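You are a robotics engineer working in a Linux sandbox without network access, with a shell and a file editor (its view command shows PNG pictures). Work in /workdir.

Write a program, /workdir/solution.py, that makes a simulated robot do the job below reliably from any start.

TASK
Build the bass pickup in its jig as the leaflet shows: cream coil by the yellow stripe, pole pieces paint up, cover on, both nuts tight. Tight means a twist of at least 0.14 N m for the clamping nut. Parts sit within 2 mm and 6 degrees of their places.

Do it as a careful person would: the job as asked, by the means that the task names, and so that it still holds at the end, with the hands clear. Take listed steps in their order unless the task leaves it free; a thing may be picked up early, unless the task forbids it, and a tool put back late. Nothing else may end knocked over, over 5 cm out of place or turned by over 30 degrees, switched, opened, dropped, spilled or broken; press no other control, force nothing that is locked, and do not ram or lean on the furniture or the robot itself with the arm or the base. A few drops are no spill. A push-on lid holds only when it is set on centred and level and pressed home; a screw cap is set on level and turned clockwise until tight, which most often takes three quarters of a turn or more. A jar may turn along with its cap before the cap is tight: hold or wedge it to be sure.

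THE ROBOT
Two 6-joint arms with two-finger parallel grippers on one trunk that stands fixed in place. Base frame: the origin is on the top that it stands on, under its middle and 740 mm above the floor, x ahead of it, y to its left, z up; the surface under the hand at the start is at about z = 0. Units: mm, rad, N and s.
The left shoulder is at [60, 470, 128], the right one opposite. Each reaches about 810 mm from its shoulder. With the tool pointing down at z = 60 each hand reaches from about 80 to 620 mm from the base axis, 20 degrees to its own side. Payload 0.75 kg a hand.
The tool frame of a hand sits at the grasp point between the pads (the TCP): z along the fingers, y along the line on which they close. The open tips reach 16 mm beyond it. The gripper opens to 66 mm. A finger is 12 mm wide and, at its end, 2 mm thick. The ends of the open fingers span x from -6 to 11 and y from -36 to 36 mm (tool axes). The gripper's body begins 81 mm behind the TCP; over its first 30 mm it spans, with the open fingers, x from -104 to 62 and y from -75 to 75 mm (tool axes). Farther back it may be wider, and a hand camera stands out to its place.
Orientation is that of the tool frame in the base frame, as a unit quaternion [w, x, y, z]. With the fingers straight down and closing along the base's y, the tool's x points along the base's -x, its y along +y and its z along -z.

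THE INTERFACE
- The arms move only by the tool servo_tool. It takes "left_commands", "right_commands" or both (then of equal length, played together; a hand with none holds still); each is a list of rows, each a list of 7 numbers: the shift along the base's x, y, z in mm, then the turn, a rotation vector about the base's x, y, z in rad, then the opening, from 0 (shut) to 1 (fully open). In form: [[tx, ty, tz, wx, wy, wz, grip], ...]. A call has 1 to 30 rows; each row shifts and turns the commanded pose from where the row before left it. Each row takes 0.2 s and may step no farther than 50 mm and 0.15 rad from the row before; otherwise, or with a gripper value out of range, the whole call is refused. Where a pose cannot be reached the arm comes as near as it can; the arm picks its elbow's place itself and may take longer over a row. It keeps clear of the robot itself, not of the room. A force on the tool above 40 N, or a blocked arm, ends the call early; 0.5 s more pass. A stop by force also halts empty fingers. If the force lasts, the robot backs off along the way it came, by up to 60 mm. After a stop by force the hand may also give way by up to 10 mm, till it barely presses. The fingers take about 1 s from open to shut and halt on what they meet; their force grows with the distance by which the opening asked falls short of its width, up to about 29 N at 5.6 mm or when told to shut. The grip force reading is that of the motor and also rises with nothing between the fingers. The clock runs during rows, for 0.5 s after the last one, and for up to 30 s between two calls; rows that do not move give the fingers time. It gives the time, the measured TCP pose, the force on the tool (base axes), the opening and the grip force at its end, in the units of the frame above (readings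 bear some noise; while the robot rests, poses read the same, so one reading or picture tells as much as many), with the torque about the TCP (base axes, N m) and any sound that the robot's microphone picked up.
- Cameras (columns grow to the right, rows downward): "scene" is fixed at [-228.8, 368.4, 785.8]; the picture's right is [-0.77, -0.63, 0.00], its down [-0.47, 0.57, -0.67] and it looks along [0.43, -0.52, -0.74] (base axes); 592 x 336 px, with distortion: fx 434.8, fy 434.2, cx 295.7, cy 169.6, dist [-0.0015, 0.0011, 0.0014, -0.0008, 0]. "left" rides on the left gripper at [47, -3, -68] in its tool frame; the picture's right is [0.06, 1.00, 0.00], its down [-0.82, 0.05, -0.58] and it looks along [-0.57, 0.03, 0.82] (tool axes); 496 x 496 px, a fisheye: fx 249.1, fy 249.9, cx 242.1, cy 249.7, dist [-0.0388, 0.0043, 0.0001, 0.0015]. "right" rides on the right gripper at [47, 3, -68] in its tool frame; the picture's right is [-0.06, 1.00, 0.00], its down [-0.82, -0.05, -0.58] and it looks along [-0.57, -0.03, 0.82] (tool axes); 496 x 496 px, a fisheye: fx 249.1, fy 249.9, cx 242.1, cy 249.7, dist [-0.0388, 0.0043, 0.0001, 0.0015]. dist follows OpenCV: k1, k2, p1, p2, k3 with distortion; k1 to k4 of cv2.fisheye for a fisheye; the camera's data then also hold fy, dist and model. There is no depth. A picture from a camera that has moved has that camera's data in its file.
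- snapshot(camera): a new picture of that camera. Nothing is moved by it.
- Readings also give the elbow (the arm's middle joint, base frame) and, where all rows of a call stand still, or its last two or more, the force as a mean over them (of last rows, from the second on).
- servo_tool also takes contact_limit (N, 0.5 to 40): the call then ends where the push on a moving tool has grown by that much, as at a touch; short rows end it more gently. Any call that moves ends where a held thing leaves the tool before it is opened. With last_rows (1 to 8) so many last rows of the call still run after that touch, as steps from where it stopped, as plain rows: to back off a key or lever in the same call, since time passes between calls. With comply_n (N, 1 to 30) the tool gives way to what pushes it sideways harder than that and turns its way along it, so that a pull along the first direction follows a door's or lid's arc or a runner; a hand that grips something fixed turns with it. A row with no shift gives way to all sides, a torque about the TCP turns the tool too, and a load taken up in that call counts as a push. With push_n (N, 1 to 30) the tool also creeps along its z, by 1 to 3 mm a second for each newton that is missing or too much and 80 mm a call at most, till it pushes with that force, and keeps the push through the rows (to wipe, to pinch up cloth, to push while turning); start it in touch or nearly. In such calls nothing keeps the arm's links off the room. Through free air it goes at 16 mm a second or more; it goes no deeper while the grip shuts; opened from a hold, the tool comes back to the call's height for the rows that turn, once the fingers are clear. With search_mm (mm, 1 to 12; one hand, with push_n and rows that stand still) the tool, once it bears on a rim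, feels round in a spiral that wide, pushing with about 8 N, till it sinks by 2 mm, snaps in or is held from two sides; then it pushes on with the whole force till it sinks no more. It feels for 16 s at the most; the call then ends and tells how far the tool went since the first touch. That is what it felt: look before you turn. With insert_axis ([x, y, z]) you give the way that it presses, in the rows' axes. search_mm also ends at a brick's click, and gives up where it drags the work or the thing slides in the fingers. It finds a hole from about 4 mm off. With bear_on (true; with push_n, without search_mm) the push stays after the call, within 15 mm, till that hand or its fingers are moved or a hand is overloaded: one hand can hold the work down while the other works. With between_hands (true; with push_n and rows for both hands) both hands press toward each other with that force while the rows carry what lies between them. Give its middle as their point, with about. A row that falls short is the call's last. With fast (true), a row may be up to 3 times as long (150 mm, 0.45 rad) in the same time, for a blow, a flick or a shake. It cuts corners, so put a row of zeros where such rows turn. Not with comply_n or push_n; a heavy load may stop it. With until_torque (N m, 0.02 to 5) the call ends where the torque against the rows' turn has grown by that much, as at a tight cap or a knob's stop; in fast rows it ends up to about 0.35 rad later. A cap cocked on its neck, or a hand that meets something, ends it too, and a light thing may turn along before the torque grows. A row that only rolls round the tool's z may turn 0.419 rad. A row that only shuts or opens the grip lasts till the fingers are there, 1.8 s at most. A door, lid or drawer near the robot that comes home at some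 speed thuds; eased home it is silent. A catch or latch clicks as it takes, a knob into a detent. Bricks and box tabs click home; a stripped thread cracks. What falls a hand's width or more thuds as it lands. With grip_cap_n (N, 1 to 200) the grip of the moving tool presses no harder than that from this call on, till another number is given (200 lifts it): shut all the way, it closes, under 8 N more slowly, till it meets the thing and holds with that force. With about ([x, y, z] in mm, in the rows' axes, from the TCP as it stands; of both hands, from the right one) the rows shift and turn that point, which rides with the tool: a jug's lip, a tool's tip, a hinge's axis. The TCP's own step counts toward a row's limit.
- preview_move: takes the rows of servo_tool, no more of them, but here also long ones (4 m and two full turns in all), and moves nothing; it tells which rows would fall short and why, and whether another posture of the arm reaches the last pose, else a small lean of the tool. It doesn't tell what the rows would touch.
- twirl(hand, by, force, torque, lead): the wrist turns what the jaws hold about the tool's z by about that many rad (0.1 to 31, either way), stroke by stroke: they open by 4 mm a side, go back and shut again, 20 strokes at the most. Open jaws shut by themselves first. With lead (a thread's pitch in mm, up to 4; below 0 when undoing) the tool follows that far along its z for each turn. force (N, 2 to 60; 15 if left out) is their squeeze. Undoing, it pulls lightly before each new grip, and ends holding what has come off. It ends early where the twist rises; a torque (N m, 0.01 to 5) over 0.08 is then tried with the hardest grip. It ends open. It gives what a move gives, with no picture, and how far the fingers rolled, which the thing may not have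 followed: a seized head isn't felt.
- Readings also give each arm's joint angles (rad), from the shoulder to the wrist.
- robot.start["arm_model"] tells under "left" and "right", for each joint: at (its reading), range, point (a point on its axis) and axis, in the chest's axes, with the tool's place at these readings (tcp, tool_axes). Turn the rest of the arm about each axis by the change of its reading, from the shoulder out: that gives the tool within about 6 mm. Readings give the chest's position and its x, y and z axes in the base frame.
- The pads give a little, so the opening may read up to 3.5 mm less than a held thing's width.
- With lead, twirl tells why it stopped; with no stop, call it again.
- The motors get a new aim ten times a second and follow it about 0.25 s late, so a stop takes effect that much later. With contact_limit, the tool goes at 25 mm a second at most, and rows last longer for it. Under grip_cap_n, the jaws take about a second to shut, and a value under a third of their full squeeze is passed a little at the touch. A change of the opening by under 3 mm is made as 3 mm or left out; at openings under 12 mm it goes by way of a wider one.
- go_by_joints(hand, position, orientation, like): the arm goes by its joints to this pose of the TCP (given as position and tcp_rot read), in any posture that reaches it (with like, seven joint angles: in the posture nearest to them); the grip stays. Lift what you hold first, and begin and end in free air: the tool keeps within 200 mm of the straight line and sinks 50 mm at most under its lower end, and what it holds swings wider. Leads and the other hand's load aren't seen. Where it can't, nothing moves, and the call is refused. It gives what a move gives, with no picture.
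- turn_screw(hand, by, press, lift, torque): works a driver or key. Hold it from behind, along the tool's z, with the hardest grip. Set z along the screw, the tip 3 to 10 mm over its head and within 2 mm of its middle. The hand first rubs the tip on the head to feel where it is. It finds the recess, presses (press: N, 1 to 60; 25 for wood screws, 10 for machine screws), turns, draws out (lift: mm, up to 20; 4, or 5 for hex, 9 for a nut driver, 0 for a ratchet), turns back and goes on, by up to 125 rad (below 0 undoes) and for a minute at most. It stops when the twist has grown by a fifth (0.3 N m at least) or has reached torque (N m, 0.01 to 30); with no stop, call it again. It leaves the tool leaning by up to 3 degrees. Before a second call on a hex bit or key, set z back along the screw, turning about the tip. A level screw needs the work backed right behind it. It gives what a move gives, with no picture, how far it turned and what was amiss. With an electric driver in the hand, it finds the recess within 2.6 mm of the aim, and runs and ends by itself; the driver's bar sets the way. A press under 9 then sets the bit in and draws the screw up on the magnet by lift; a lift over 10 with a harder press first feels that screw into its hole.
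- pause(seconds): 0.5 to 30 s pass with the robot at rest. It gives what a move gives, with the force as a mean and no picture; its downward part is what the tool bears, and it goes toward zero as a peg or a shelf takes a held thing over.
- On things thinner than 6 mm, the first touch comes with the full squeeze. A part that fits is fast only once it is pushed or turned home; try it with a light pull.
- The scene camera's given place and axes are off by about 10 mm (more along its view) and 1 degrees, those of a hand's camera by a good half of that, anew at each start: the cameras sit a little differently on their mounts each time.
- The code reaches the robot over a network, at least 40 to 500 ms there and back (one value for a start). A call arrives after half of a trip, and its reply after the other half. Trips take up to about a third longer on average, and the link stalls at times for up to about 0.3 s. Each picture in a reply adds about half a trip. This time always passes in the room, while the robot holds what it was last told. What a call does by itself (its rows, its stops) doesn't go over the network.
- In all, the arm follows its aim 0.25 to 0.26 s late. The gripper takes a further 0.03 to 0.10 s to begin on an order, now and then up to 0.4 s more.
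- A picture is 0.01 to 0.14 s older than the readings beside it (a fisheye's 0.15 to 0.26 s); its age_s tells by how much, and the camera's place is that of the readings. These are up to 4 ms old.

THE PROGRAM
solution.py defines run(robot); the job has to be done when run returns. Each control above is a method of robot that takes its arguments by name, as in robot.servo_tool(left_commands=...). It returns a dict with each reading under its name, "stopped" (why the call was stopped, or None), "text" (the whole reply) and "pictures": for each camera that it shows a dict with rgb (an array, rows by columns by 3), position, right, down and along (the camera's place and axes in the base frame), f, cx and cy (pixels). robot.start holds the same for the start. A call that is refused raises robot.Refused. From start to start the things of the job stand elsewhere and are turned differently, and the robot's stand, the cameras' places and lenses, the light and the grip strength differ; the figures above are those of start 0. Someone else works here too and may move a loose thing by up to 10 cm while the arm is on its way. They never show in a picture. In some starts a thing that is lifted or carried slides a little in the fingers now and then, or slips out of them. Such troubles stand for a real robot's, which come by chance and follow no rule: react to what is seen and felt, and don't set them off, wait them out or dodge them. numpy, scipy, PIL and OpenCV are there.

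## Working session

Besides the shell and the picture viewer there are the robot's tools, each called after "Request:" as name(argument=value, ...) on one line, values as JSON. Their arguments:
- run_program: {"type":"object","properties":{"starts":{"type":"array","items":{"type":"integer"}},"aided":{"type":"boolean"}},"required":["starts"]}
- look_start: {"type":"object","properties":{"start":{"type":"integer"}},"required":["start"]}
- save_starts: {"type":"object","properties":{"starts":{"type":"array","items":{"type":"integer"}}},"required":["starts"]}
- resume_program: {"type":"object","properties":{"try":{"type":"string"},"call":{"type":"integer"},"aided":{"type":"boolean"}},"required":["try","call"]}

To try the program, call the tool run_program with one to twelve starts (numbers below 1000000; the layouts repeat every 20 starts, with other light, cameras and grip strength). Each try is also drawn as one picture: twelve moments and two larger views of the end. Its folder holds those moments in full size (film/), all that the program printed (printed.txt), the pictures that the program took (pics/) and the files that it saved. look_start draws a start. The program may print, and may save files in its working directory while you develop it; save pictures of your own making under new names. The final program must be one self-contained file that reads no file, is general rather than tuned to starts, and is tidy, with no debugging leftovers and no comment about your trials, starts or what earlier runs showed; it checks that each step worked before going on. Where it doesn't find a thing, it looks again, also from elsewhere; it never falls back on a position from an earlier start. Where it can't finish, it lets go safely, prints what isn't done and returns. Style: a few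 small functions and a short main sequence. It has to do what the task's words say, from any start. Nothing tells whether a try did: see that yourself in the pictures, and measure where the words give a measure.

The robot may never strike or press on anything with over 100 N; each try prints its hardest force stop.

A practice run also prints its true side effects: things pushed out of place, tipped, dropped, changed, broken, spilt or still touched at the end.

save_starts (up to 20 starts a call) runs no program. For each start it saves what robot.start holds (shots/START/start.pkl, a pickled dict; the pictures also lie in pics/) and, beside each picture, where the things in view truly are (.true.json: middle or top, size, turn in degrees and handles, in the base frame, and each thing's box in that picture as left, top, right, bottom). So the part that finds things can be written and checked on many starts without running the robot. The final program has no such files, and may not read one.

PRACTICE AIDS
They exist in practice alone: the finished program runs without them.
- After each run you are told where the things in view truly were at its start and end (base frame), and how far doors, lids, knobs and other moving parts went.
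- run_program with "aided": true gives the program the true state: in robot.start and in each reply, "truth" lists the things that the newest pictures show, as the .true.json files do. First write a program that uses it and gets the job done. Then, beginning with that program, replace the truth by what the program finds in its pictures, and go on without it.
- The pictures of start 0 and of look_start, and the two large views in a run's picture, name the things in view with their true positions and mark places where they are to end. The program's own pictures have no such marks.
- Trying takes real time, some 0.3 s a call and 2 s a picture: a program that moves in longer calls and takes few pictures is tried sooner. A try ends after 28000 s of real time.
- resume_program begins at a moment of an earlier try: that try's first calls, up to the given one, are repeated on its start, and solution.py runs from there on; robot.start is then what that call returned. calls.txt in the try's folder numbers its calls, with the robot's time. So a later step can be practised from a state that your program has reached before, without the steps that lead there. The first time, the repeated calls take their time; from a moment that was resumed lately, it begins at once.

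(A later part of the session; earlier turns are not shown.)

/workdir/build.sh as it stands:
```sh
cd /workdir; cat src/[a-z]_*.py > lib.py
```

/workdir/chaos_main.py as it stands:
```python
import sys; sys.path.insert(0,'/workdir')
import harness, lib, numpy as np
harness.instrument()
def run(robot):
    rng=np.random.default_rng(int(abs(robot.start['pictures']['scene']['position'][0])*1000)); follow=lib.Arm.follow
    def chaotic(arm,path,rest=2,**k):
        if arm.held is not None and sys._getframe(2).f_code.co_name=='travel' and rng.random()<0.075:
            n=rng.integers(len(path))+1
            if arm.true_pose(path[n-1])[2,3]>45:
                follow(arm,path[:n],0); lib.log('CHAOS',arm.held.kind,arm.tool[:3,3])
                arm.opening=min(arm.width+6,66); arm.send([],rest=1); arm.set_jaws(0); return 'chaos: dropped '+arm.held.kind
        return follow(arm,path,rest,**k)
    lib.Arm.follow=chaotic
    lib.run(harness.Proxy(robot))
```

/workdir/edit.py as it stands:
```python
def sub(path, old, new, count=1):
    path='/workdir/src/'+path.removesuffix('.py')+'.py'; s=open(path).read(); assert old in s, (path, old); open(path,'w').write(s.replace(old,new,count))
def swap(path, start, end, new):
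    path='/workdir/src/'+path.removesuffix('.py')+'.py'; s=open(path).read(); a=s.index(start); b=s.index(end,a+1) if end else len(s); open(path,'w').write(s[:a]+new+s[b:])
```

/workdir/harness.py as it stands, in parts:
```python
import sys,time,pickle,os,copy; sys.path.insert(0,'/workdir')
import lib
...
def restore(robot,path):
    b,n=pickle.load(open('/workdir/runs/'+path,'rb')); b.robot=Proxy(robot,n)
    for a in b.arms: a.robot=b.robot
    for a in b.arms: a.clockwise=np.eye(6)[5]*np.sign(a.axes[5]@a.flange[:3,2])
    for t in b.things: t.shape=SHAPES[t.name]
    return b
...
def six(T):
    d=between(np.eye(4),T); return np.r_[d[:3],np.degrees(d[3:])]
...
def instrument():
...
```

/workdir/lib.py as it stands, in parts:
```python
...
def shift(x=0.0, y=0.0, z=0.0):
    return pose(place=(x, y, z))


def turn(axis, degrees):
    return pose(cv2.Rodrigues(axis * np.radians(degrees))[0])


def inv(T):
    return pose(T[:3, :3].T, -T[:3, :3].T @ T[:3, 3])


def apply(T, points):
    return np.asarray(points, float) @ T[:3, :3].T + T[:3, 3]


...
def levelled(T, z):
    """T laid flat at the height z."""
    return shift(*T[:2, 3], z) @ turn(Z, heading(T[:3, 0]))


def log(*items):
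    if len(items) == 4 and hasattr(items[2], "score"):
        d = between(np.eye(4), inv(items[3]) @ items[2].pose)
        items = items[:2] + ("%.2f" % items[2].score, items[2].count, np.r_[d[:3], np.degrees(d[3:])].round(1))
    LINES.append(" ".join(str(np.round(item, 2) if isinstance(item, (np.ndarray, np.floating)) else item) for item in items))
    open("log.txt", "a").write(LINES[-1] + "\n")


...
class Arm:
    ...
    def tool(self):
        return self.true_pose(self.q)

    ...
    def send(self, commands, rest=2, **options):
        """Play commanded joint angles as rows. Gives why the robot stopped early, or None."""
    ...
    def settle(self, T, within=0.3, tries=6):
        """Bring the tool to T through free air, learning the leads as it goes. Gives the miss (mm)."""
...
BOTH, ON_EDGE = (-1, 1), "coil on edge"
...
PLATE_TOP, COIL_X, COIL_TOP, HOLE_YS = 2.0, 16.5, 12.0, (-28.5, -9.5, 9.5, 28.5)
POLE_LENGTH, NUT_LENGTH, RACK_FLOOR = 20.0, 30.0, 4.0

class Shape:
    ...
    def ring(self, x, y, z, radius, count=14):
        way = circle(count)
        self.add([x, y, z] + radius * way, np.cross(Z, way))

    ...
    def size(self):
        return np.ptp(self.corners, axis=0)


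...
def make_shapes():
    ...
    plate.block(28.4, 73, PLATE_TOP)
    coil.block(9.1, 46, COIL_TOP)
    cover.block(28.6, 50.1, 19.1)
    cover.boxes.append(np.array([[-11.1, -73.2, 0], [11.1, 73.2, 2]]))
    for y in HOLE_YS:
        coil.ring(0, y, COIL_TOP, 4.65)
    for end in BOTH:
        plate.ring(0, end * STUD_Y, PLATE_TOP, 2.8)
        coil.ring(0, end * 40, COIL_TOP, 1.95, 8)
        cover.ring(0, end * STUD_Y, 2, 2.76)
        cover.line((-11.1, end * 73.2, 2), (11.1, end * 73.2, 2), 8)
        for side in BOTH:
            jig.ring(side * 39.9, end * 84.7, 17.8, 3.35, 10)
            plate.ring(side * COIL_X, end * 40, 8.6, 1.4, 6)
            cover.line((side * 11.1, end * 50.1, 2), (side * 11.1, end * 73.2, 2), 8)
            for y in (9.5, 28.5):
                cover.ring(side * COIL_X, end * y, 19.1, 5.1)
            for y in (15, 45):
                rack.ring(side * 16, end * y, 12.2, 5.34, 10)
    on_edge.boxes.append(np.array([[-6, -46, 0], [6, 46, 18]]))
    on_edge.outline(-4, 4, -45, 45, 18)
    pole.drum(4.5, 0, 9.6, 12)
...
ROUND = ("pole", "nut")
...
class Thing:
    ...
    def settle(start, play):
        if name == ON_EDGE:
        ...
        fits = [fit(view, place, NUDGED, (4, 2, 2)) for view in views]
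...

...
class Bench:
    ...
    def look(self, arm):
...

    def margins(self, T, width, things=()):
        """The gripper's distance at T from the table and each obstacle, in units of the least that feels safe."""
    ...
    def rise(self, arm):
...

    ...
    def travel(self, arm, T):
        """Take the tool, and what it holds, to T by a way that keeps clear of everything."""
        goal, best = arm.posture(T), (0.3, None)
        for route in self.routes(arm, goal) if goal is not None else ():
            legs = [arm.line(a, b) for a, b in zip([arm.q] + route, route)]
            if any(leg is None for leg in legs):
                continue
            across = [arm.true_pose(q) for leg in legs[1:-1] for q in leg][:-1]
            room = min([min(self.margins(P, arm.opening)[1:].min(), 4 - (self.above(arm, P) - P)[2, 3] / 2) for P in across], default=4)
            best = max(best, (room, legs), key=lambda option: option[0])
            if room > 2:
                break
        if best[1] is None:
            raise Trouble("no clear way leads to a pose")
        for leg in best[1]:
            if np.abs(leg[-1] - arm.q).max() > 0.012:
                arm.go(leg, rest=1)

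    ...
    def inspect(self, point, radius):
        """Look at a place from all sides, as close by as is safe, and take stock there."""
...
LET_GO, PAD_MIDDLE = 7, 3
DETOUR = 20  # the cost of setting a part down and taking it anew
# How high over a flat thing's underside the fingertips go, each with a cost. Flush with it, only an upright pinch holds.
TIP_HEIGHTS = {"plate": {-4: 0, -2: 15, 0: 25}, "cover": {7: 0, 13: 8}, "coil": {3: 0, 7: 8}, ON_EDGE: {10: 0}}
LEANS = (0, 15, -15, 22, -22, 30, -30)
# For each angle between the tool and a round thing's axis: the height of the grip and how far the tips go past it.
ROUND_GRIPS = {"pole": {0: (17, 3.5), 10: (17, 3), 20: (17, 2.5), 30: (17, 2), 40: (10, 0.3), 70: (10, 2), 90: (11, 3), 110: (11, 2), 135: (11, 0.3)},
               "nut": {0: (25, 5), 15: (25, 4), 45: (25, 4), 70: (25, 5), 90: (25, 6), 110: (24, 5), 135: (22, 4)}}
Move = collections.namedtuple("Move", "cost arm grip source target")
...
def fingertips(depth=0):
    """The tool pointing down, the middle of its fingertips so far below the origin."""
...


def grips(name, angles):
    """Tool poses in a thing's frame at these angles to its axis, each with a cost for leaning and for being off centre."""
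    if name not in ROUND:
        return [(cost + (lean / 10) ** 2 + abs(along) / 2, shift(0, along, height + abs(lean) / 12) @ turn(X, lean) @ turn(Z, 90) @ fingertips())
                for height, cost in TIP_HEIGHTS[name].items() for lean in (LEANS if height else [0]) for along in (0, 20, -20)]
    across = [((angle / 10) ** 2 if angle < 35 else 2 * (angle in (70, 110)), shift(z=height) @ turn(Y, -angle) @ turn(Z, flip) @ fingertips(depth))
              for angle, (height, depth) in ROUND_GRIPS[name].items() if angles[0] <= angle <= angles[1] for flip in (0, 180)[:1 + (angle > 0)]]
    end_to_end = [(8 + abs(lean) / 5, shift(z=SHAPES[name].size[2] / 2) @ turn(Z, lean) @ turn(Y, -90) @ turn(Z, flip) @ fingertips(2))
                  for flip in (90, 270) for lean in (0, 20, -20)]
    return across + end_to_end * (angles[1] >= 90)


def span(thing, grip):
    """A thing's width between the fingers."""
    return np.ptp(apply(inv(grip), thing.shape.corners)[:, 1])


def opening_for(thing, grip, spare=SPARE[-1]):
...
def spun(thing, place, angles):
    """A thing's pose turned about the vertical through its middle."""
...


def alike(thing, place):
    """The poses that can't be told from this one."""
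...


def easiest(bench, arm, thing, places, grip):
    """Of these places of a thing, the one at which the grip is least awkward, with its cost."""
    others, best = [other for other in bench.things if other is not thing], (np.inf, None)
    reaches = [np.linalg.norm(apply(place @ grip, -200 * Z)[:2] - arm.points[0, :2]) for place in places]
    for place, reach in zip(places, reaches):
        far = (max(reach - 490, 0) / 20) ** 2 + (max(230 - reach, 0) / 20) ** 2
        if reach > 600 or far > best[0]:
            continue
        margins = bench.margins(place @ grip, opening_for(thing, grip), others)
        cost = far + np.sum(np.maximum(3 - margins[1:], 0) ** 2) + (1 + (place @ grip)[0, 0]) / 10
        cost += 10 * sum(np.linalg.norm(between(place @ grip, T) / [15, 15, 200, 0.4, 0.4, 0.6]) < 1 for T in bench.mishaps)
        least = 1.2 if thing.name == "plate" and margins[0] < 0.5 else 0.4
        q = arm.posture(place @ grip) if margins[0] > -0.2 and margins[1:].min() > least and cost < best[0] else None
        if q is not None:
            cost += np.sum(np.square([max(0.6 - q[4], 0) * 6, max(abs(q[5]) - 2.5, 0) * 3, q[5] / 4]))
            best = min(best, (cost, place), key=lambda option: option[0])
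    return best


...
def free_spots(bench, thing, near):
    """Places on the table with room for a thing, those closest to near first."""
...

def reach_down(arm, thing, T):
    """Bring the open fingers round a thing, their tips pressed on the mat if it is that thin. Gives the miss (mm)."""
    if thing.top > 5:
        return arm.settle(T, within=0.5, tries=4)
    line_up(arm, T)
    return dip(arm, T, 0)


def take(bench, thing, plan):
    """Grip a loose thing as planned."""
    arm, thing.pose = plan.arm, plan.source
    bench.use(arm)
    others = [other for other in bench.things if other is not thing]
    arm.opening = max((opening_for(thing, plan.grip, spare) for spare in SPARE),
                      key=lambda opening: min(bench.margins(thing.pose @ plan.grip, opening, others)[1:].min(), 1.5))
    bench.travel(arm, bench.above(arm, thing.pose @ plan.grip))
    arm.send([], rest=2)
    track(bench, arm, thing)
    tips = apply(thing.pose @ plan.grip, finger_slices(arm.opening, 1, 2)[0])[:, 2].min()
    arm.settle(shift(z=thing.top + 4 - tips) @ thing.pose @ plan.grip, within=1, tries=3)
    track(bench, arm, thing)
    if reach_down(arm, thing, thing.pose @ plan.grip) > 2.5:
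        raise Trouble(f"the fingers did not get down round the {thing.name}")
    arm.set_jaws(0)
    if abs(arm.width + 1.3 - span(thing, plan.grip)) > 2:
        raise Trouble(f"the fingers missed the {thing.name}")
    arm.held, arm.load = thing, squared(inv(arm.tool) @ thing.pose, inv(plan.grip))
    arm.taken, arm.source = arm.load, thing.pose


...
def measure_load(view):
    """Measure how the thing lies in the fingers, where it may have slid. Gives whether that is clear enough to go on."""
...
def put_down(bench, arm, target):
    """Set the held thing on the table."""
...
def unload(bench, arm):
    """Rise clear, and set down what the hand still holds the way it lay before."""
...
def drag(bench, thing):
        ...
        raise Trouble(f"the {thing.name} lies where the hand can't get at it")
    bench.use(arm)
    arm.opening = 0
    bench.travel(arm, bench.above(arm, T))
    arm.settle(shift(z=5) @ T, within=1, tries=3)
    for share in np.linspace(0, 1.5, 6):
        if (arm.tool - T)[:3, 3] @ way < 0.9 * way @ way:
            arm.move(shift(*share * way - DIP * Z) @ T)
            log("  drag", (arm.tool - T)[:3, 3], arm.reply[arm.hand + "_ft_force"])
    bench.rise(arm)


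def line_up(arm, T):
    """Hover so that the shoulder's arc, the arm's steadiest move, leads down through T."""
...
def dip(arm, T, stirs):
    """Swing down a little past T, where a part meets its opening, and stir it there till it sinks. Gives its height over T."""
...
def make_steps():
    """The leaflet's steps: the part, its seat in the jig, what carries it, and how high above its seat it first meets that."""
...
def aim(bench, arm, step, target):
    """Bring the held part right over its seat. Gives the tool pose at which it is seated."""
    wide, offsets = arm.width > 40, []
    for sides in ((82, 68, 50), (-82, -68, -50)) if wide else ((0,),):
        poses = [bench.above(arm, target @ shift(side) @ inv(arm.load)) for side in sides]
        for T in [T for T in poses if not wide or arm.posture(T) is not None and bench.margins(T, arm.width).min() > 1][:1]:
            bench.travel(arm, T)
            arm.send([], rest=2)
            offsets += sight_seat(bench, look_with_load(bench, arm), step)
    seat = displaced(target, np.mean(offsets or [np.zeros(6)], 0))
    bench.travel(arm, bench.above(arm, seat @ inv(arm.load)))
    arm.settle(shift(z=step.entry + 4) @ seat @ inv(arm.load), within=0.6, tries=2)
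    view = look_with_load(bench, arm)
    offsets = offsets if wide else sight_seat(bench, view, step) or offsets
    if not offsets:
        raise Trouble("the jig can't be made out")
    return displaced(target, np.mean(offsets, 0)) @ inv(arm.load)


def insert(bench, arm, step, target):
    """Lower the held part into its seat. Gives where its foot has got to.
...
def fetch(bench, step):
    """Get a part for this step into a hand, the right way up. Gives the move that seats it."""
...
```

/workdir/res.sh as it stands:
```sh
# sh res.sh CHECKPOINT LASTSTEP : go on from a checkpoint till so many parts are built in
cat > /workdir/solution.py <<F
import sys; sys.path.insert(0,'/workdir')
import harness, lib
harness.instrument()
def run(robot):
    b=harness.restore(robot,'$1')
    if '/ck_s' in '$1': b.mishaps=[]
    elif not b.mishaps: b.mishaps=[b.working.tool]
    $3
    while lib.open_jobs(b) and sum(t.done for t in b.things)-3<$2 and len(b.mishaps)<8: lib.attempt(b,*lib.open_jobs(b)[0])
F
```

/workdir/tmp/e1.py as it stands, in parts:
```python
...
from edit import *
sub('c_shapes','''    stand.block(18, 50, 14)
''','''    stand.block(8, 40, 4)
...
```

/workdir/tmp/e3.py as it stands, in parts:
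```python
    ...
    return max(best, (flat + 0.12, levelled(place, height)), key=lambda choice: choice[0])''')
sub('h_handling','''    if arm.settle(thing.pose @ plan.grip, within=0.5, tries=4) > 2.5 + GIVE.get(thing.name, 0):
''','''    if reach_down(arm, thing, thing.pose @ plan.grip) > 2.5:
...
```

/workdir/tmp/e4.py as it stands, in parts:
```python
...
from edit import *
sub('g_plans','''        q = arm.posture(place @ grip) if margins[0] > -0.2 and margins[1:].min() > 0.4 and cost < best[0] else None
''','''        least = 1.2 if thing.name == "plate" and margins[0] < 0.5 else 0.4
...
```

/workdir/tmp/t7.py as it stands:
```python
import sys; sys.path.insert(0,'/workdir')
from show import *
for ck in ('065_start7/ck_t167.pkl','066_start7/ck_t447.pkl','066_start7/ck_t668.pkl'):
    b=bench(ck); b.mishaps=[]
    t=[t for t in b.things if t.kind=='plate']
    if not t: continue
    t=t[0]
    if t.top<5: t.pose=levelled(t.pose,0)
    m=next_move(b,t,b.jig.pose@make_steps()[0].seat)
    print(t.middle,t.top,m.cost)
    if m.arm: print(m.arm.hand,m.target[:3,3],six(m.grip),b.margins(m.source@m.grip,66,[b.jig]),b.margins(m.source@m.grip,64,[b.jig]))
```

```bash
cd /workdir && cat > tmp/e5.py <<'E'
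import sys; sys.path.insert(0,'/workdir')
from edit import *
sub('g_plans','''    """A thing's width between the fingers."""
''','''    """A thing's width between the fingers."""
    if thing.name == "plate" and abs(apply(grip, [PAD_MIDDLE, 0, 16])[1]) > PIN_Y - 10:
        return 2 * (COIL_X + PIN_RADIUS)
''')
sub('c_shapes','POLE_LENGTH, NUT_LENGTH','PIN_Y, PIN_RADIUS = 40.0, 1.4\nPOLE_LENGTH, NUT_LENGTH')
sub('c_shapes','coil.ring(0, end * 40, COIL_TOP','coil.ring(0, end * PIN_Y, COIL_TOP')
sub('c_shapes','plate.ring(side * COIL_X, end * 40, 8.6, 1.4, 6)','plate.ring(side * COIL_X, end * PIN_Y, 8.6, PIN_RADIUS, 6)')
E
python tmp/e5.py && sh build.sh && cat > solution.py <<'F'
import sys; sys.path.insert(0,'/workdir')
import harness, lib
from lib import *
harness.instrument()
def run(robot):
    b=harness.restore(robot,'065_start0/ck_explored.pkl')
    step=make_steps()[0]; plan=fetch(b,step); arm=plan.arm; plate=arm.held
    spot=free_spots(b,plate,np.array([250,arm.side*250,0]))[0]
    put_down(b,arm,easiest(b,arm,plate,spun(plate,spot,range(0,360,30)),inv(arm.taken))[1])
    for lean,along in [(0,40),(0,-40),(15,40),(15,-40),(-15,40),(-15,-40),(30,40),(30,-40)]:
        log('VARIANT',lean,along)
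        try:
            plate=[t for t in b.things if t.kind=='plate'][0]
            grip=shift(0,along,2+abs(lean)/12)@turn(X,lean)@turn(Z,90)@fingertips()
            src=easiest(b,arm,plate,alike(plate,levelled(plate.pose,0)),grip)[1]
            take(b,plate,Move(0,arm,grip,src,src)); log('shut',arm.width,arm.reply[arm.hand+'_ft_force'])
            b.rise(arm); T=arm.tool; measure_load(b.look(arm))
            for k in range(3):
                for P in (shift(-30,-40*arm.side)@T@turn(Z,20),T):
                    b.travel(arm,P); arm.send([],rest=2)
                measure_load(b.look(arm))
            log('HELD',harness.six(arm.load),arm.width)
            put_down(b,arm,arm.source)
        except Trouble as t:
            log('TROUBLE',t); unload(b,arm); b.inspect(arm.tool[:3,3],130)
F
```

```text
(no output)
```

Request:
resume_program(try="065_start0", call=87)

```text
start 0: the program crashed; ended at 159 s after 9 calls; force stops 0; side effects: pu plate is still touched; picture: runs/069_start0/film.png
truly, at the start (base frame, mm): pickup baseplate middle [233.0, 185.0, 18.0], turned -90.0 degrees; pickup coil middle [416.0, 22.0, 6.0], turned 140.0 degrees; pole piece middle [73.0, -230.0, 10.0], turned -43.0 degrees; pole piece middle [144.0, -315.0, 10.0], turned 14.0 degrees; pole piece middle [153.0, -176.0, 10.0], turned 116.0 degrees; pole piece middle [191.0, -347.0, 10.0], turned -127.0 degrees; pickup coil middle [317.0, 140.0, 6.0], turned 90.0 degrees; pole piece middle [173.0, -229.0, 10.0], turned 5.0 degrees; pole piece middle [222.0, -330.0, 14.0], turned -90.0 degrees; pole piece middle [205.0, -193.0, 10.0], turned 113.0 degrees; pole piece middle [114.0, -221.0, 10.0], turned 143.0 degrees; pickup cover middle [426.0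, 152.0, 10.0], turned -117.0 degrees; clamping nut middle [379.0, -98.0, 11.0], turned -174.0 degrees; clamping nut middle [330.0, -231.0, 11.0], turned 122.0 degrees; leaflet middle [602.0, -106.0, 133.0], turned -90.0 degrees
truly, at the end (base frame, mm): pickup baseplate middle [234.0, 185.0, 18.0], turned -90.0 degrees; pickup coil middle [416.0, 22.0, 6.0], turned 140.0 degrees; pole piece middle [73.0, -230.0, 10.0], turned -43.0 degrees; pole piece middle [144.0, -315.0, 10.0], turned 14.0 degrees; pole piece middle [153.0, -176.0, 10.0], turned 116.0 degrees; pole piece middle [191.0, -347.0, 10.0], turned -127.0 degrees; pickup coil middle [317.0, 140.0, 6.0], turned 90.0 degrees; pole piece middle [173.0, -229.0, 10.0], turned 5.0 degrees; pole piece middle [222.0, -330.0, 14.0], turned -90.0 degrees; pole piece middle [205.0, -193.0, 10.0], turned 113.0 degrees; pole piece middle [114.0, -221.0, 10.0], turned 143.0 degrees; pickup cover middle [426.0, 152.0, 10.0], turned -117.0 degrees; clamping nut middle [379.0, -98.0, 11.0], turned -174.0 degrees; clamping nut middle [330.0, -231.0, 11.0], turned 122.0 degrees
Traceback (most recent call last):
  File "solution.py", line 9, in run
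    put_down(b,arm,easiest(b,arm,plate,spun(plate,spot,range(0,360,30)),inv(arm.taken))[1])
    ~~~~~~~~^^^^^^^^^^^^^^^^^^^^^^^^^^^^^^^^^^^^^^^^^^^^^^^^^^^^^^^^^^^^^^^^^^^^^^^^^^^^^^^
  File "/workdir/lib.py", line 1405, in put_down
    bench.travel(arm, bench.above(arm, target @ inv(arm.load)))
                                       ~~~~~~~^~~~~~~~~~~~~~~
ValueError: matmul: Input operand 0 does not have enough dimensions (has 0, gufunc core with signature (n?,k),(k,m?)->(n?,m?) requires 1)
```

```bash
cd /workdir && grep -v "^ \[\|   round\|   flat\|   off\|seated\|STOCK\|filled\|  lower\|track" runs/069_start0/log.txt | cut -c1-170 | head -130
```

```text
FETCH plate left 3.5 [232.45 183.62  15.  ] [0. 0. 1.] to [263.23 -50.8   28.  ] lean 15
```

```bash
cd /workdir && sed -i 's/    put_down(b,arm,easiest(b,arm,plate,spun(plate,spot,range(0,360,30)),inv(arm.taken))\[1\])/    put_down(b,arm,easiest(b,arm,plate,spun(plate,shift(z=5)@spot,range(0,360,30)),inv(arm.taken))[1]); b.inspect(plate.middle,80)/' solution.py && grep -n put_down solution.py
```

```text
9:    put_down(b,arm,easiest(b,arm,plate,spun(plate,shift(z=5)@spot,range(0,360,30)),inv(arm.taken))[1]); b.inspect(plate.middle,80)
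23:            put_down(b,arm,arm.source)
```

Request:
resume_program(try="065_start0", call=87)

```text
start 0: the program ran to its end; ended at 652 s after 391 calls; force stops 0; side effects: none; picture: runs/070_start0/film.png
truly, at the start (base frame, mm): pickup baseplate middle [233.0, 185.0, 18.0], turned -90.0 degrees; pickup coil middle [416.0, 22.0, 6.0], turned 140.0 degrees; pole piece middle [73.0, -230.0, 10.0], turned -43.0 degrees; pole piece middle [144.0, -315.0, 10.0], turned 14.0 degrees; pole piece middle [153.0, -176.0, 10.0], turned 116.0 degrees; pole piece middle [191.0, -347.0, 10.0], turned -127.0 degrees; pickup coil middle [317.0, 140.0, 6.0], turned 90.0 degrees; pole piece middle [173.0, -229.0, 10.0], turned 5.0 degrees; pole piece middle [222.0, -330.0, 14.0], turned -90.0 degrees; pole piece middle [205.0, -193.0, 10.0], turned 113.0 degrees; pole piece middle [114.0, -221.0, 10.0], turned 143.0 degrees; pickup cover middle [426.0, 152.0, 10.0], turned -117.0 degrees; clamping nut middle [379.0, -98.0, 11.0], turned -174.0 degrees; clamping nut middle [330.0, -231.0, 11.0], turned 122.0 degrees; leaflet middle [602.0, -106.0, 133.0], turned -90.0 degrees
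truly, at the end (base frame, mm): pickup baseplate middle [341.0, 331.0, 4.0], turned 2.0 degrees; pickup coil middle [416.0, 22.0, 6.0], turned 140.0 degrees; pole piece middle [73.0, -230.0, 10.0], turned -43.0 degrees; pole piece middle [144.0, -315.0, 10.0], turned 14.0 degrees; pole piece middle [153.0, -176.0, 10.0], turned 116.0 degrees; pole piece middle [191.0, -347.0, 10.0], turned -127.0 degrees; pickup coil middle [317.0, 140.0, 6.0], turned 90.0 degrees; pole piece middle [173.0, -229.0, 10.0], turned 5.0 degrees; pole piece middle [222.0, -330.0, 14.0], turned -90.0 degrees; pole piece middle [205.0, -193.0, 10.0], turned 113.0 degrees; pole piece middle [114.0, -221.0, 10.0], turned 143.0 degrees; pickup cover middle [426.0, 152.0, 10.0], turned -117.0 degrees; clamping nut middle [379.0, -98.0, 11.0], turned -174.0 degrees; clamping nut middle [330.0, -231.0, 11.0], turned 122.0 degrees
```

```bash
cd /workdir && grep -v "^ \[\|   round\|   flat\|   off\|seated\|STOCK\|filled\|  lower\|track" runs/070_start0/log.txt | cut -c1-170 | head -130
```

```text
FETCH plate left 3.5 [232.45 183.62  15.  ] [0. 0. 1.] to [263.23 -50.8   28.  ] lean 15
[2] load plate 0.83 111 [-0.   0.   0.1 -0.  -0.  -0.2]
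VARIANT 0 40
  lined up 3 [-0.14 -0.16] 3.55
  dip [ 0.32 -0.39  0.91] [-3.5  1.1 16.3]
shut 36.0 [-8.6, 5.5, 14.2]
[9] load plate 0.68 48 [ 0.2 -1.9 -1.3  3.  -0.   0.1]
[10] load plate 0.66 48 [ 0.1 -1.2 -1.9  3.3 -0.   0.1]
[11] load plate 0.65 47 [ 0.3 -1.9 -1.8  3.9 -0.   0. ]
[12] load plate 0.64 46 [ 0.3 -1.9 -1.9  4.  -0.   0.1]
HELD [  45.48   -0.32   20.71 -125.13  125.28   -4.39] 36.0
[13] load plate 0.61 44 [ 0.2 -1.7 -2.1  4.1 -0.   0. ]
VARIANT 0 -40
  lined up 2 [0.29 0.16] 3.69
  dip [-0.1  -0.24 -0.06] [-5.6  4.2 12. ]
shut 36.0 [-6.8, 4.2, 14.3]
[16] load plate 0.91 115 [-0.2  0.5 -0.6 -0.2 -0.   0.3]
[17] load plate 0.89 112 [-0.2  0.5 -0.7 -0.5 -0.   0.3]
[18] load plate 0.91 116 [-0.2  0.5 -0.9 -0.7  0.   0.3]
[19] load plate 0.90 114 [-0.2  0.5 -1.  -0.8  0.   0.3]
HELD [ -37.4     0.22   18.91  126.62 -127.25   -0.74] 36.0
[20] load plate 0.91 116 [-0.2  0.5 -1.  -0.9 -0.   0.3]
VARIANT 15 40
  lined up 2 [-0.21 -0.03] 2.92
  dip [ 0.25 -0.37  0.72] [-5.9  3.9 13.3]
shut 36.0 [-4.7, 2.1, 14.4]
[23] load plate 0.17 13 [ -0.   -1.7 -13.1  12.8  -0.   -0. ]
[24] load plate 0.17 13 [-0.   0.6 -7.3  5.6  0.   0. ]
[25] load plate 0.17 13 [  0.   -2.4 -11.7  11.1  -0.   -0. ]
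[26] load plate 0.18 14 [ -0.1  -2.6 -12.7  12.4  -0.    0. ]
HELD [  43.43   -0.      9.38  119.28 -119.28  -15.69] 35.8
[27] load plate 0.16 12 [-0.   0.8 -8.1  6.8  0.   0. ]
VARIANT 15 -40
  lined up 2 [-0.08 -0.04] 3.83
  dip [ 0.27 -0.11  0.52] [-7.3  4.7 13.3]
shut 36.0 [-3.0, 2.5, 12.7]
[30] load plate 0.90 114 [-0.2  0.6 -0.2  0.1  0.   0.1]
[31] load plate 0.91 115 [-0.2  0.6 -0.6 -0.4  0.   0. ]
[32] load plate 0.91 115 [-0.2  0.5 -0.8 -0.6 -0.   0. ]
[33] load plate 0.87 111 [-0.1  0.5 -0.9 -0.8 -0.   0. ]
HELD [ -34.      0.12   30.98  118.77 -118.77  -16.58] 36.0
[34] load plate 0.87 111 [-0.1  0.6 -1.  -0.8  0.  -0. ]
VARIANT -15 40
  lined up 2 [ 0.23 -0.01] 3.56
  dip [ 0.31 -0.16  0.41] [-7.1  2.8 10.2]
shut 36.0 [-3.9, 1.4, 11.7]
[37] load plate 0.86 80 [-0.  -0.5 -0.1  0.3 -0.   0. ]
[38] load plate 0.83 77 [-0.  -0.5 -0.1  0.4 -0.   0.1]
[39] load plate 0.86 80 [-0.  -0.5 -0.1  0.4 -0.   0.1]
[40] load plate 0.86 80 [-0.  -0.5 -0.2  0.5 -0.   0.1]
HELD [  41.82    0.02   30.36 -118.97  119.14  -16.05] 36.0
[41] load plate 0.88 82 [-0.  -0.5 -0.2  0.6 -0.   0.1]
VARIANT -15 -40
  lined up 2 [0.2 0.1] 3.93
  dip [ 0.73 -0.08  0.42] [-5.1  1.2 13.6]
shut 36.0 [-6.7, 3.6, 13.8]
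[44] load plate 0.23 29 [ 0.   1.7 -2.1 -5.6 -0.   0. ]
[45] load plate 0.22 28 [ 0.   1.8 -0.6 -5.4 -0.   0. ]
[46] load plate 0.21 26 [ 0.   1.8 -0.7 -5.6 -0.   0. ]
[47] load plate 0.21 26 [-0.   1.6 -2.7 -7.   0.  -0. ]
HELD [ -35.92    0.      9.25 -119.17  119.17  -15.88] 36.0
[48] load plate 0.21 26 [ 0.   1.8  4.9  3.1 -0.  -0. ]
VARIANT 30 40
  lined up 1 [ 0.26 -0.  ] 2.97
  dip [ 0.63 -0.26  1.05] [-7.8  5.4 13.7]
shut 36.0 [-4.9, 1.4, 13.8]
[51] load plate 0.11 8 [ 0.   0.9  0.6 -3.7  0.  -0. ]
[52] load plate 0.12 9 [ -0.    0.8 -12.7  15.2  -0.    0. ]
[53] load plate 0.12 10 [-0.  -1.4 -7.6 -5.   0.   0. ]
[54] load plate 0.13 10 [  0.1   1.1 -13.2  15.6  -0.   -0. ]
HELD [  41.59   -0.     -0.19  110.14 -110.14  -29.94] 35.8
[55] load plate 0.13 10 [  0.1   1.1 -13.   15.4  -0.   -0. ]
VARIANT 30 -40
  lined up 6 [ 0.21 -0.46] 4.19
  dip [ 0.39 -1.01  0.87] [-9.6  7.9 16.9]
shut 36.0 [-6.4, 8.3, 12.5]
[58] load plate 0.86 107 [ 0.1  1.5 -0.1  0.3 -0.1 -0.2]
[59] load plate 0.87 109 [ 0.2  1.5 -0.1  0.3 -0.1 -0.2]
[60] load plate 0.89 111 [ 0.1  1.5 -0.3  0.1 -0.1 -0.2]
[61] load plate 0.87 109 [ 0.1  1.4 -0.4 -0.1 -0.  -0.2]
HELD [ -28.79   -0.13   41.3   110.35 -110.04  -30.01] 36.0
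[62] load plate 0.88 111 [ 0.1  1.4 -0.4 -0.1 -0.  -0.2]
```

```bash
cd /workdir && cat > tmp/e6.py <<'E'
import sys; sys.path.insert(0,'/workdir')
from edit import *
swap('g_plans','# How high over a flat','# For each angle','''# How high over a flat thing's underside the fingertips go, each with a cost.
TIP_HEIGHTS = {"plate": {-4: 0, -2: 15}, "cover": {7: 0, 13: 8}, "coil": {3: 0, 7: 8}, ON_EDGE: {10: 0}}
LEANS = (0, 15, -15, 22, -22, 30, -30)
BY_PINS = 40  # the cost of taking the baseplate by a pair of its pins, as is needed where it lies on the mat
''')
swap('g_plans','    if name not in ROUND:\n        return [(cost','    across = [','''    if name not in ROUND:
        holds = [(cost + abs(along) / 2, along, height, lean) for height, cost in TIP_HEIGHTS[name].items()
                 for lean in LEANS for along in (0, 20, -20)]
        holds += [(BY_PINS, PIN_Y if lean < 0 else -PIN_Y, PLATE_TOP, lean) for lean in LEANS if name == "plate"]
        return [(cost + (lean / 10) ** 2, shift(0, along, height + abs(lean) / 12) @ turn(X, lean) @ turn(Z, 90) @ fingertips())
                for cost, along, height, lean in holds]
''')
swap('g_plans','def span(thing, grip):','    return np.ptp(','''def by_pins(thing, grip):
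    return thing.name == "plate" and abs(apply(grip, [PAD_MIDDLE, 0, 16])[1]) > PIN_Y - 10


def span(thing, grip):
    """A thing's width between the fingers."""
    if by_pins(thing, grip):
        return 2 * (COIL_X + PIN_RADIUS)
''')
sub('g_plans','''        least = 1.2 if thing.name == "plate" and margins[0] < 0.5 else 0.4
''','')
sub('g_plans','margins[1:].min() > least','margins[1:].min() > 0.4')
swap('h_handling','def reach_down(','def take(','''def reach_down(arm, thing, grip):
    """Bring the open fingers round a thing; round the baseplate's pins, till their tips bear on the plate. Gives the miss (mm)."""
    if not by_pins(thing, grip):
        return arm.settle(thing.pose @ grip, within=0.5, tries=4)
    line_up(arm, thing.pose @ grip)
    return dip(arm, thing.pose @ grip, 0)


''')
sub('h_handling','reach_down(arm, thing, thing.pose @ plan.grip)','reach_down(arm, thing, plan.grip)')
sub('h_handling','wide, offsets = arm.width > 40, []','wide, offsets = arm.held.shape.size[0] > 40, []')
E
python tmp/e6.py && sh build.sh && python tmp/t7.py && sh res.sh 065_start7/ck_t128.pkl 1
```

```text
[386.33   3.75   9.83] 21.297807338387514 51.36705584860074
left [316.44  -0.07  28.  ] [   0.    -43.21   19.79 -115.23  115.23   22.4 ] [ 0.04  5.31 16.55 17.18 14.94 22.57  4.34] [ 0.21  5.31 16.55 17.18 14.94 22.57  4.17]
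[227.22  -0.71   1.  ] 2.0 42.54593644954349
left [316.44  -0.07  28.  ] [   0.    -37.     18.    127.28 -127.28   -0.  ] [ 1.   15.16  7.94  7.51 13.18 15.68  0.34] [ 1.   15.16  7.94  7.51 13.18 15.68  0.43]
[224.85   0.94   1.  ] 2.0 42.51602282983449
left [316.44  -0.07  28.  ] [   0.    -37.     18.    127.28 -127.28   -0.  ] [ 1.   15.16  7.92  7.48 13.12 15.71  0.54] [ 1.   15.16  7.92  7.48 13.12 15.71  0.79]
```

Request:
resume_program(try="065_start7", call=128)

```text
start 7: the program ran to its end; ended at 427 s after 81 calls; force stops 0; side effects: none; picture: runs/071_start7/film.png
truly, at the start (base frame, mm): pickup baseplate middle [283.0, 235.0, 18.0], turned -90.0 degrees; pickup coil middle [381.0, 165.0, 6.0], turned 162.0 degrees; pole piece middle [362.0, -178.0, 10.0], turned -61.0 degrees; pole piece middle [272.0, -250.0, 14.0], turned -90.0 degrees; pole piece middle [304.0, -220.0, 14.0], turned -90.0 degrees; pole piece middle [365.0, -352.0, 10.0], turned -14.0 degrees; pickup coil middle [436.0, 353.0, 6.0], turned 170.0 degrees; pole piece middle [342.0, -125.0, 10.0], turned -4.0 degrees; pole piece middle [272.0, -280.0, 14.0], turned -90.0 degrees; pole piece middle [304.0, -190.0, 14.0], turned -90.0 degrees; pole piece middle [304.0, -250.0, 14.0], turned -90.0 degrees; pickup cover middle [487.0, 208.0, 10.0], turned -94.0 degrees; clamping nut middle [395.0, -126.0, 11.0], turned 42.0 degrees; clamping nut middle [462.0, -223.0, 11.0], turned -155.0 degrees; leaflet middle [649.0, -71.0, 133.0], turned -87.0 degrees
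truly, at the end (base frame, mm): pickup baseplate middle [313.0, -1.0, 32.0], turned -90.0 degrees; pickup coil middle [381.0, 165.0, 6.0], turned 162.0 degrees; pole piece middle [362.0, -178.0, 10.0], turned -61.0 degrees; pole piece middle [272.0, -250.0, 14.0], turned -90.0 degrees; pole piece middle [304.0, -220.0, 14.0], turned -90.0 degrees; pole piece middle [365.0, -352.0, 10.0], turned -14.0 degrees; pickup coil middle [436.0, 353.0, 6.0], turned 170.0 degrees; pole piece middle [342.0, -125.0, 10.0], turned -4.0 degrees; pole piece middle [272.0, -280.0, 14.0], turned -90.0 degrees; pole piece middle [304.0, -190.0, 14.0], turned -90.0 degrees; pole piece middle [304.0, -250.0, 14.0], turned -90.0 degrees; pickup cover middle [487.0, 208.0, 10.0], turned -94.0 degrees; clamping nut middle [395.0, -126.0, 11.0], turned 42.0 degrees; clamping nut middle [462.0, -223.0, 11.0], turned -155.0 degrees; leaflet middle [649.0, -71.0, 133.0], turned -87.0 degrees
```

```bash
cd /workdir && grep -v "^ \[\|   round\|   flat\|   off\|STOCK\|filled" runs/071_start7/log.txt | cut -c1-170 | head -70
```

```text
checkpoint t128 call 128
[4] seated plate 0.20 25 [ 0.1  0.1  0.1 -0.  -0.5  0.5]
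[5] seated plate 0.29 43 [ 0.2  0.   1.5  1.  -0.4 -0.4]
[6] seated plate 0.34 54 [-0.2  0.1  1.  -1.3  0.   0. ]
FETCH plate left 52.7 [385.77   2.42  10.03] [ 0.32 -0.    0.95] to [316.44  -0.07  28.  ] lean 28
[7] track plate 0.86 138 [-0.9  1.7 -1.3  0.7 -1.  -0.8]
[8] track plate 0.81 127 [ 0.3 -0.1  0.8 -0.2 -0.2  0.1]
  lined up 3 [0.19 0.14] 3.91
  dip [ 1.06 -0.13  2.  ] [-8.4  8.9  9.4]
[9] load plate 0.79 95 [-0.2 -0.1 -3.8 -5.8  0.   0. ]
jig jig 0.94 147 [-0.5 -0.7  0.2 -0.   0.1 -0.1]
[10] load plate 0.75 90 [ 0.  -1.2 -3.5 -5.4  0.   0.1]
jig jig 0.98 225 [ 0.2 -0.9  0.1  0.   0.  -0.1]
[11] load plate 0.70 85 [-0.1  0.2 -4.1 -5.8  0.   0. ]
  lined up 2 [-0.2   0.08] 3.08
  dip [ 0.   -0.1  -1.85] [-2.1  3.8  4.3]
  stir 1.5 [-0.07 -0.25 -1.81] [-6.3  8.1  5.4]
[12] load plate 0.82 99 [-0.  -0.2 -1.3 -0.5 -0.   0.1]
jig jig 0.92 159 [-0.4 -0.7 -0.2 -0.   0.1 -0.1]
[13] load plate 0.74 90 [ 0.  -1.6 -1.3 -0.4 -0.   0.1]
jig jig 0.95 230 [ 0.2 -1.1  0.2 -0.   0.  -0.1]
[14] load plate 0.69 83 [ 0.1 -0.7 -1.4 -1.   0.   0.1]
  lined up 1 [ 0.24 -0.1 ] 2.84
  dip [ 0.1  -0.63 -3.61] [ 1.  -1.1  3.5]
  lower 7.9 [ 0.75 -0.16  5.55]
  lower 2.4 [ 0.17 -1.05  1.67]
  lower -2.5 [ 0.34 -1.01 -0.05]
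[15] seated plate 0.72 108 [-0.3 -0.2 -0.1 -0.3  0.7 -0.1]
checkpoint s0 call 209
```

```bash
cd /workdir && sh res.sh 065_start5/ck_t230.pkl 3
```

```text
(no output)
```

Request:
resume_program(try="065_start5", call=230)

```text
start 5: the program ran to its end; ended at 552 s after 61 calls; force stops 0; side effects: none; picture: runs/072_start5/film.png
truly, at the start (base frame, mm): pickup baseplate middle [133.0, 185.0, 18.0], turned -90.0 degrees; pickup coil middle [205.0, 159.0, 6.0], turned -94.0 degrees; pole piece middle [17.0, -177.0, 10.0], turned -53.0 degrees; pole piece middle [122.0, -300.0, 14.0], turned -90.0 degrees; pole piece middle [143.0, -191.0, 10.0], turned 70.0 degrees; pole piece middle [-31.0, -200.0, 10.0], turned -80.0 degrees; pickup coil middle [149.0, 324.0, 6.0], turned -25.0 degrees; pole piece middle [43.0, -129.0, 10.0], turned 0.0 degrees; pole piece middle [61.0, -239.0, 10.0], turned 71.0 degrees; pole piece middle [43.0, -93.0, 10.0], turned 171.0 degrees; pole piece middle [203.0, -241.0, 10.0], turned 143.0 degrees; pickup cover middle [323.0, 186.0, 10.0], turned -121.0 degrees; clamping nut middle [233.0, -141.0, 11.0], turned 89.0 degrees; clamping nut middle [219.0, -199.0, 11.0], turned 130.0 degrees; leaflet middle [421.0, -170.0, 133.0], turned -81.0 degrees
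truly, at the end (base frame, mm): pickup baseplate middle [163.0, -51.0, 32.0], turned -90.0 degrees; pickup coil middle [147.0, -50.0, 36.0], turned -90.0 degrees; pole piece middle [17.0, -177.0, 10.0], turned -53.0 degrees; pole piece middle [122.0, -300.0, 14.0], turned -90.0 degrees; pole piece middle [143.0, -191.0, 10.0], turned 70.0 degrees; pole piece middle [-31.0, -200.0, 10.0], turned -80.0 degrees; pickup coil middle [180.0, -51.0, 36.0], turned 90.0 degrees; pole piece middle [43.0, -129.0, 10.0], turned 0.0 degrees; pole piece middle [61.0, -239.0, 10.0], turned 71.0 degrees; pole piece middle [43.0, -93.0, 10.0], turned 171.0 degrees; pole piece middle [203.0, -241.0, 10.0], turned 143.0 degrees; pickup cover middle [323.0, 186.0, 10.0], turned -121.0 degrees; clamping nut middle [233.0, -141.0, 11.0], turned 89.0 degrees; clamping nut middle [219.0, -199.0, 11.0], turned 130.0 degrees; leaflet middle [421.0, -170.0, 133.0], turned -81.0 degrees
```

```bash
cd /workdir && grep -v "^ \[\|   round\|   flat\|   off\|STOCK\|filled" runs/072_start5/log.txt | cut -c1-170 | head -50; cp chaos_main.py solution.py
```

```text
checkpoint t230 call 230
[4] seated black 0.18 19 [-0.5  0.4 -3.7 -0.2 -0.5  0.2]
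[5] seated black 0.25 25 [-0.2  0.  -1.1 -0.1 -0.2  0.1]
[6] seated black 0.24 30 [ 0.4  0.2  1.4 -0.2  0.5  0. ]
FETCH black left 16.7 [143.19 211.33  11.58] [ 0.12 -0.02  0.99] to [178.33 -49.95  30.  ] lean 7
[7] track black 0.97 130 [-0.3 -0.3 -0.1 -0.2  0.1 -0. ]
[8] track black 0.99 132 [-0.6 -0.2  0.   0.2  1.3  0.1]
[9] load black 0.82 98 [ 0.2 -1.2  0.7 -0.2  0.  -0.2]
jig jig 0.82 137 [ 0.4 -0.3 -0.5 -0.1 -0.   0.1]
base plate 0.81 43 [ 0.5 -0.5 -0.   0.  -0.  -0.1]
[10] load black 0.84 102 [ 0.2 -1.3  0.8 -0.4  0.  -0.1]
jig jig 0.79 116 [ 1.7 -0.3  0.2  0.  -0.   0.3]
base plate 0.71 39 [-0.3 -0.4 -0.  -0.  -0.  -0.2]
  lined up 4 [-0.43 -0.06] 4.65
  dip [-0.3  -0.1  -1.04] [-1.2  4.9  3.9]
  stir 1.5 [-0.41  0.04 -6.21] [ 0.1 -1.   4. ]
  lower -2.5 [0.05 0.03 0.76]
[11] seated black 0.81 108 [ 0.6 -0.4  1.3  0.8  0.4 -0.6]
checkpoint s2 call 291
```

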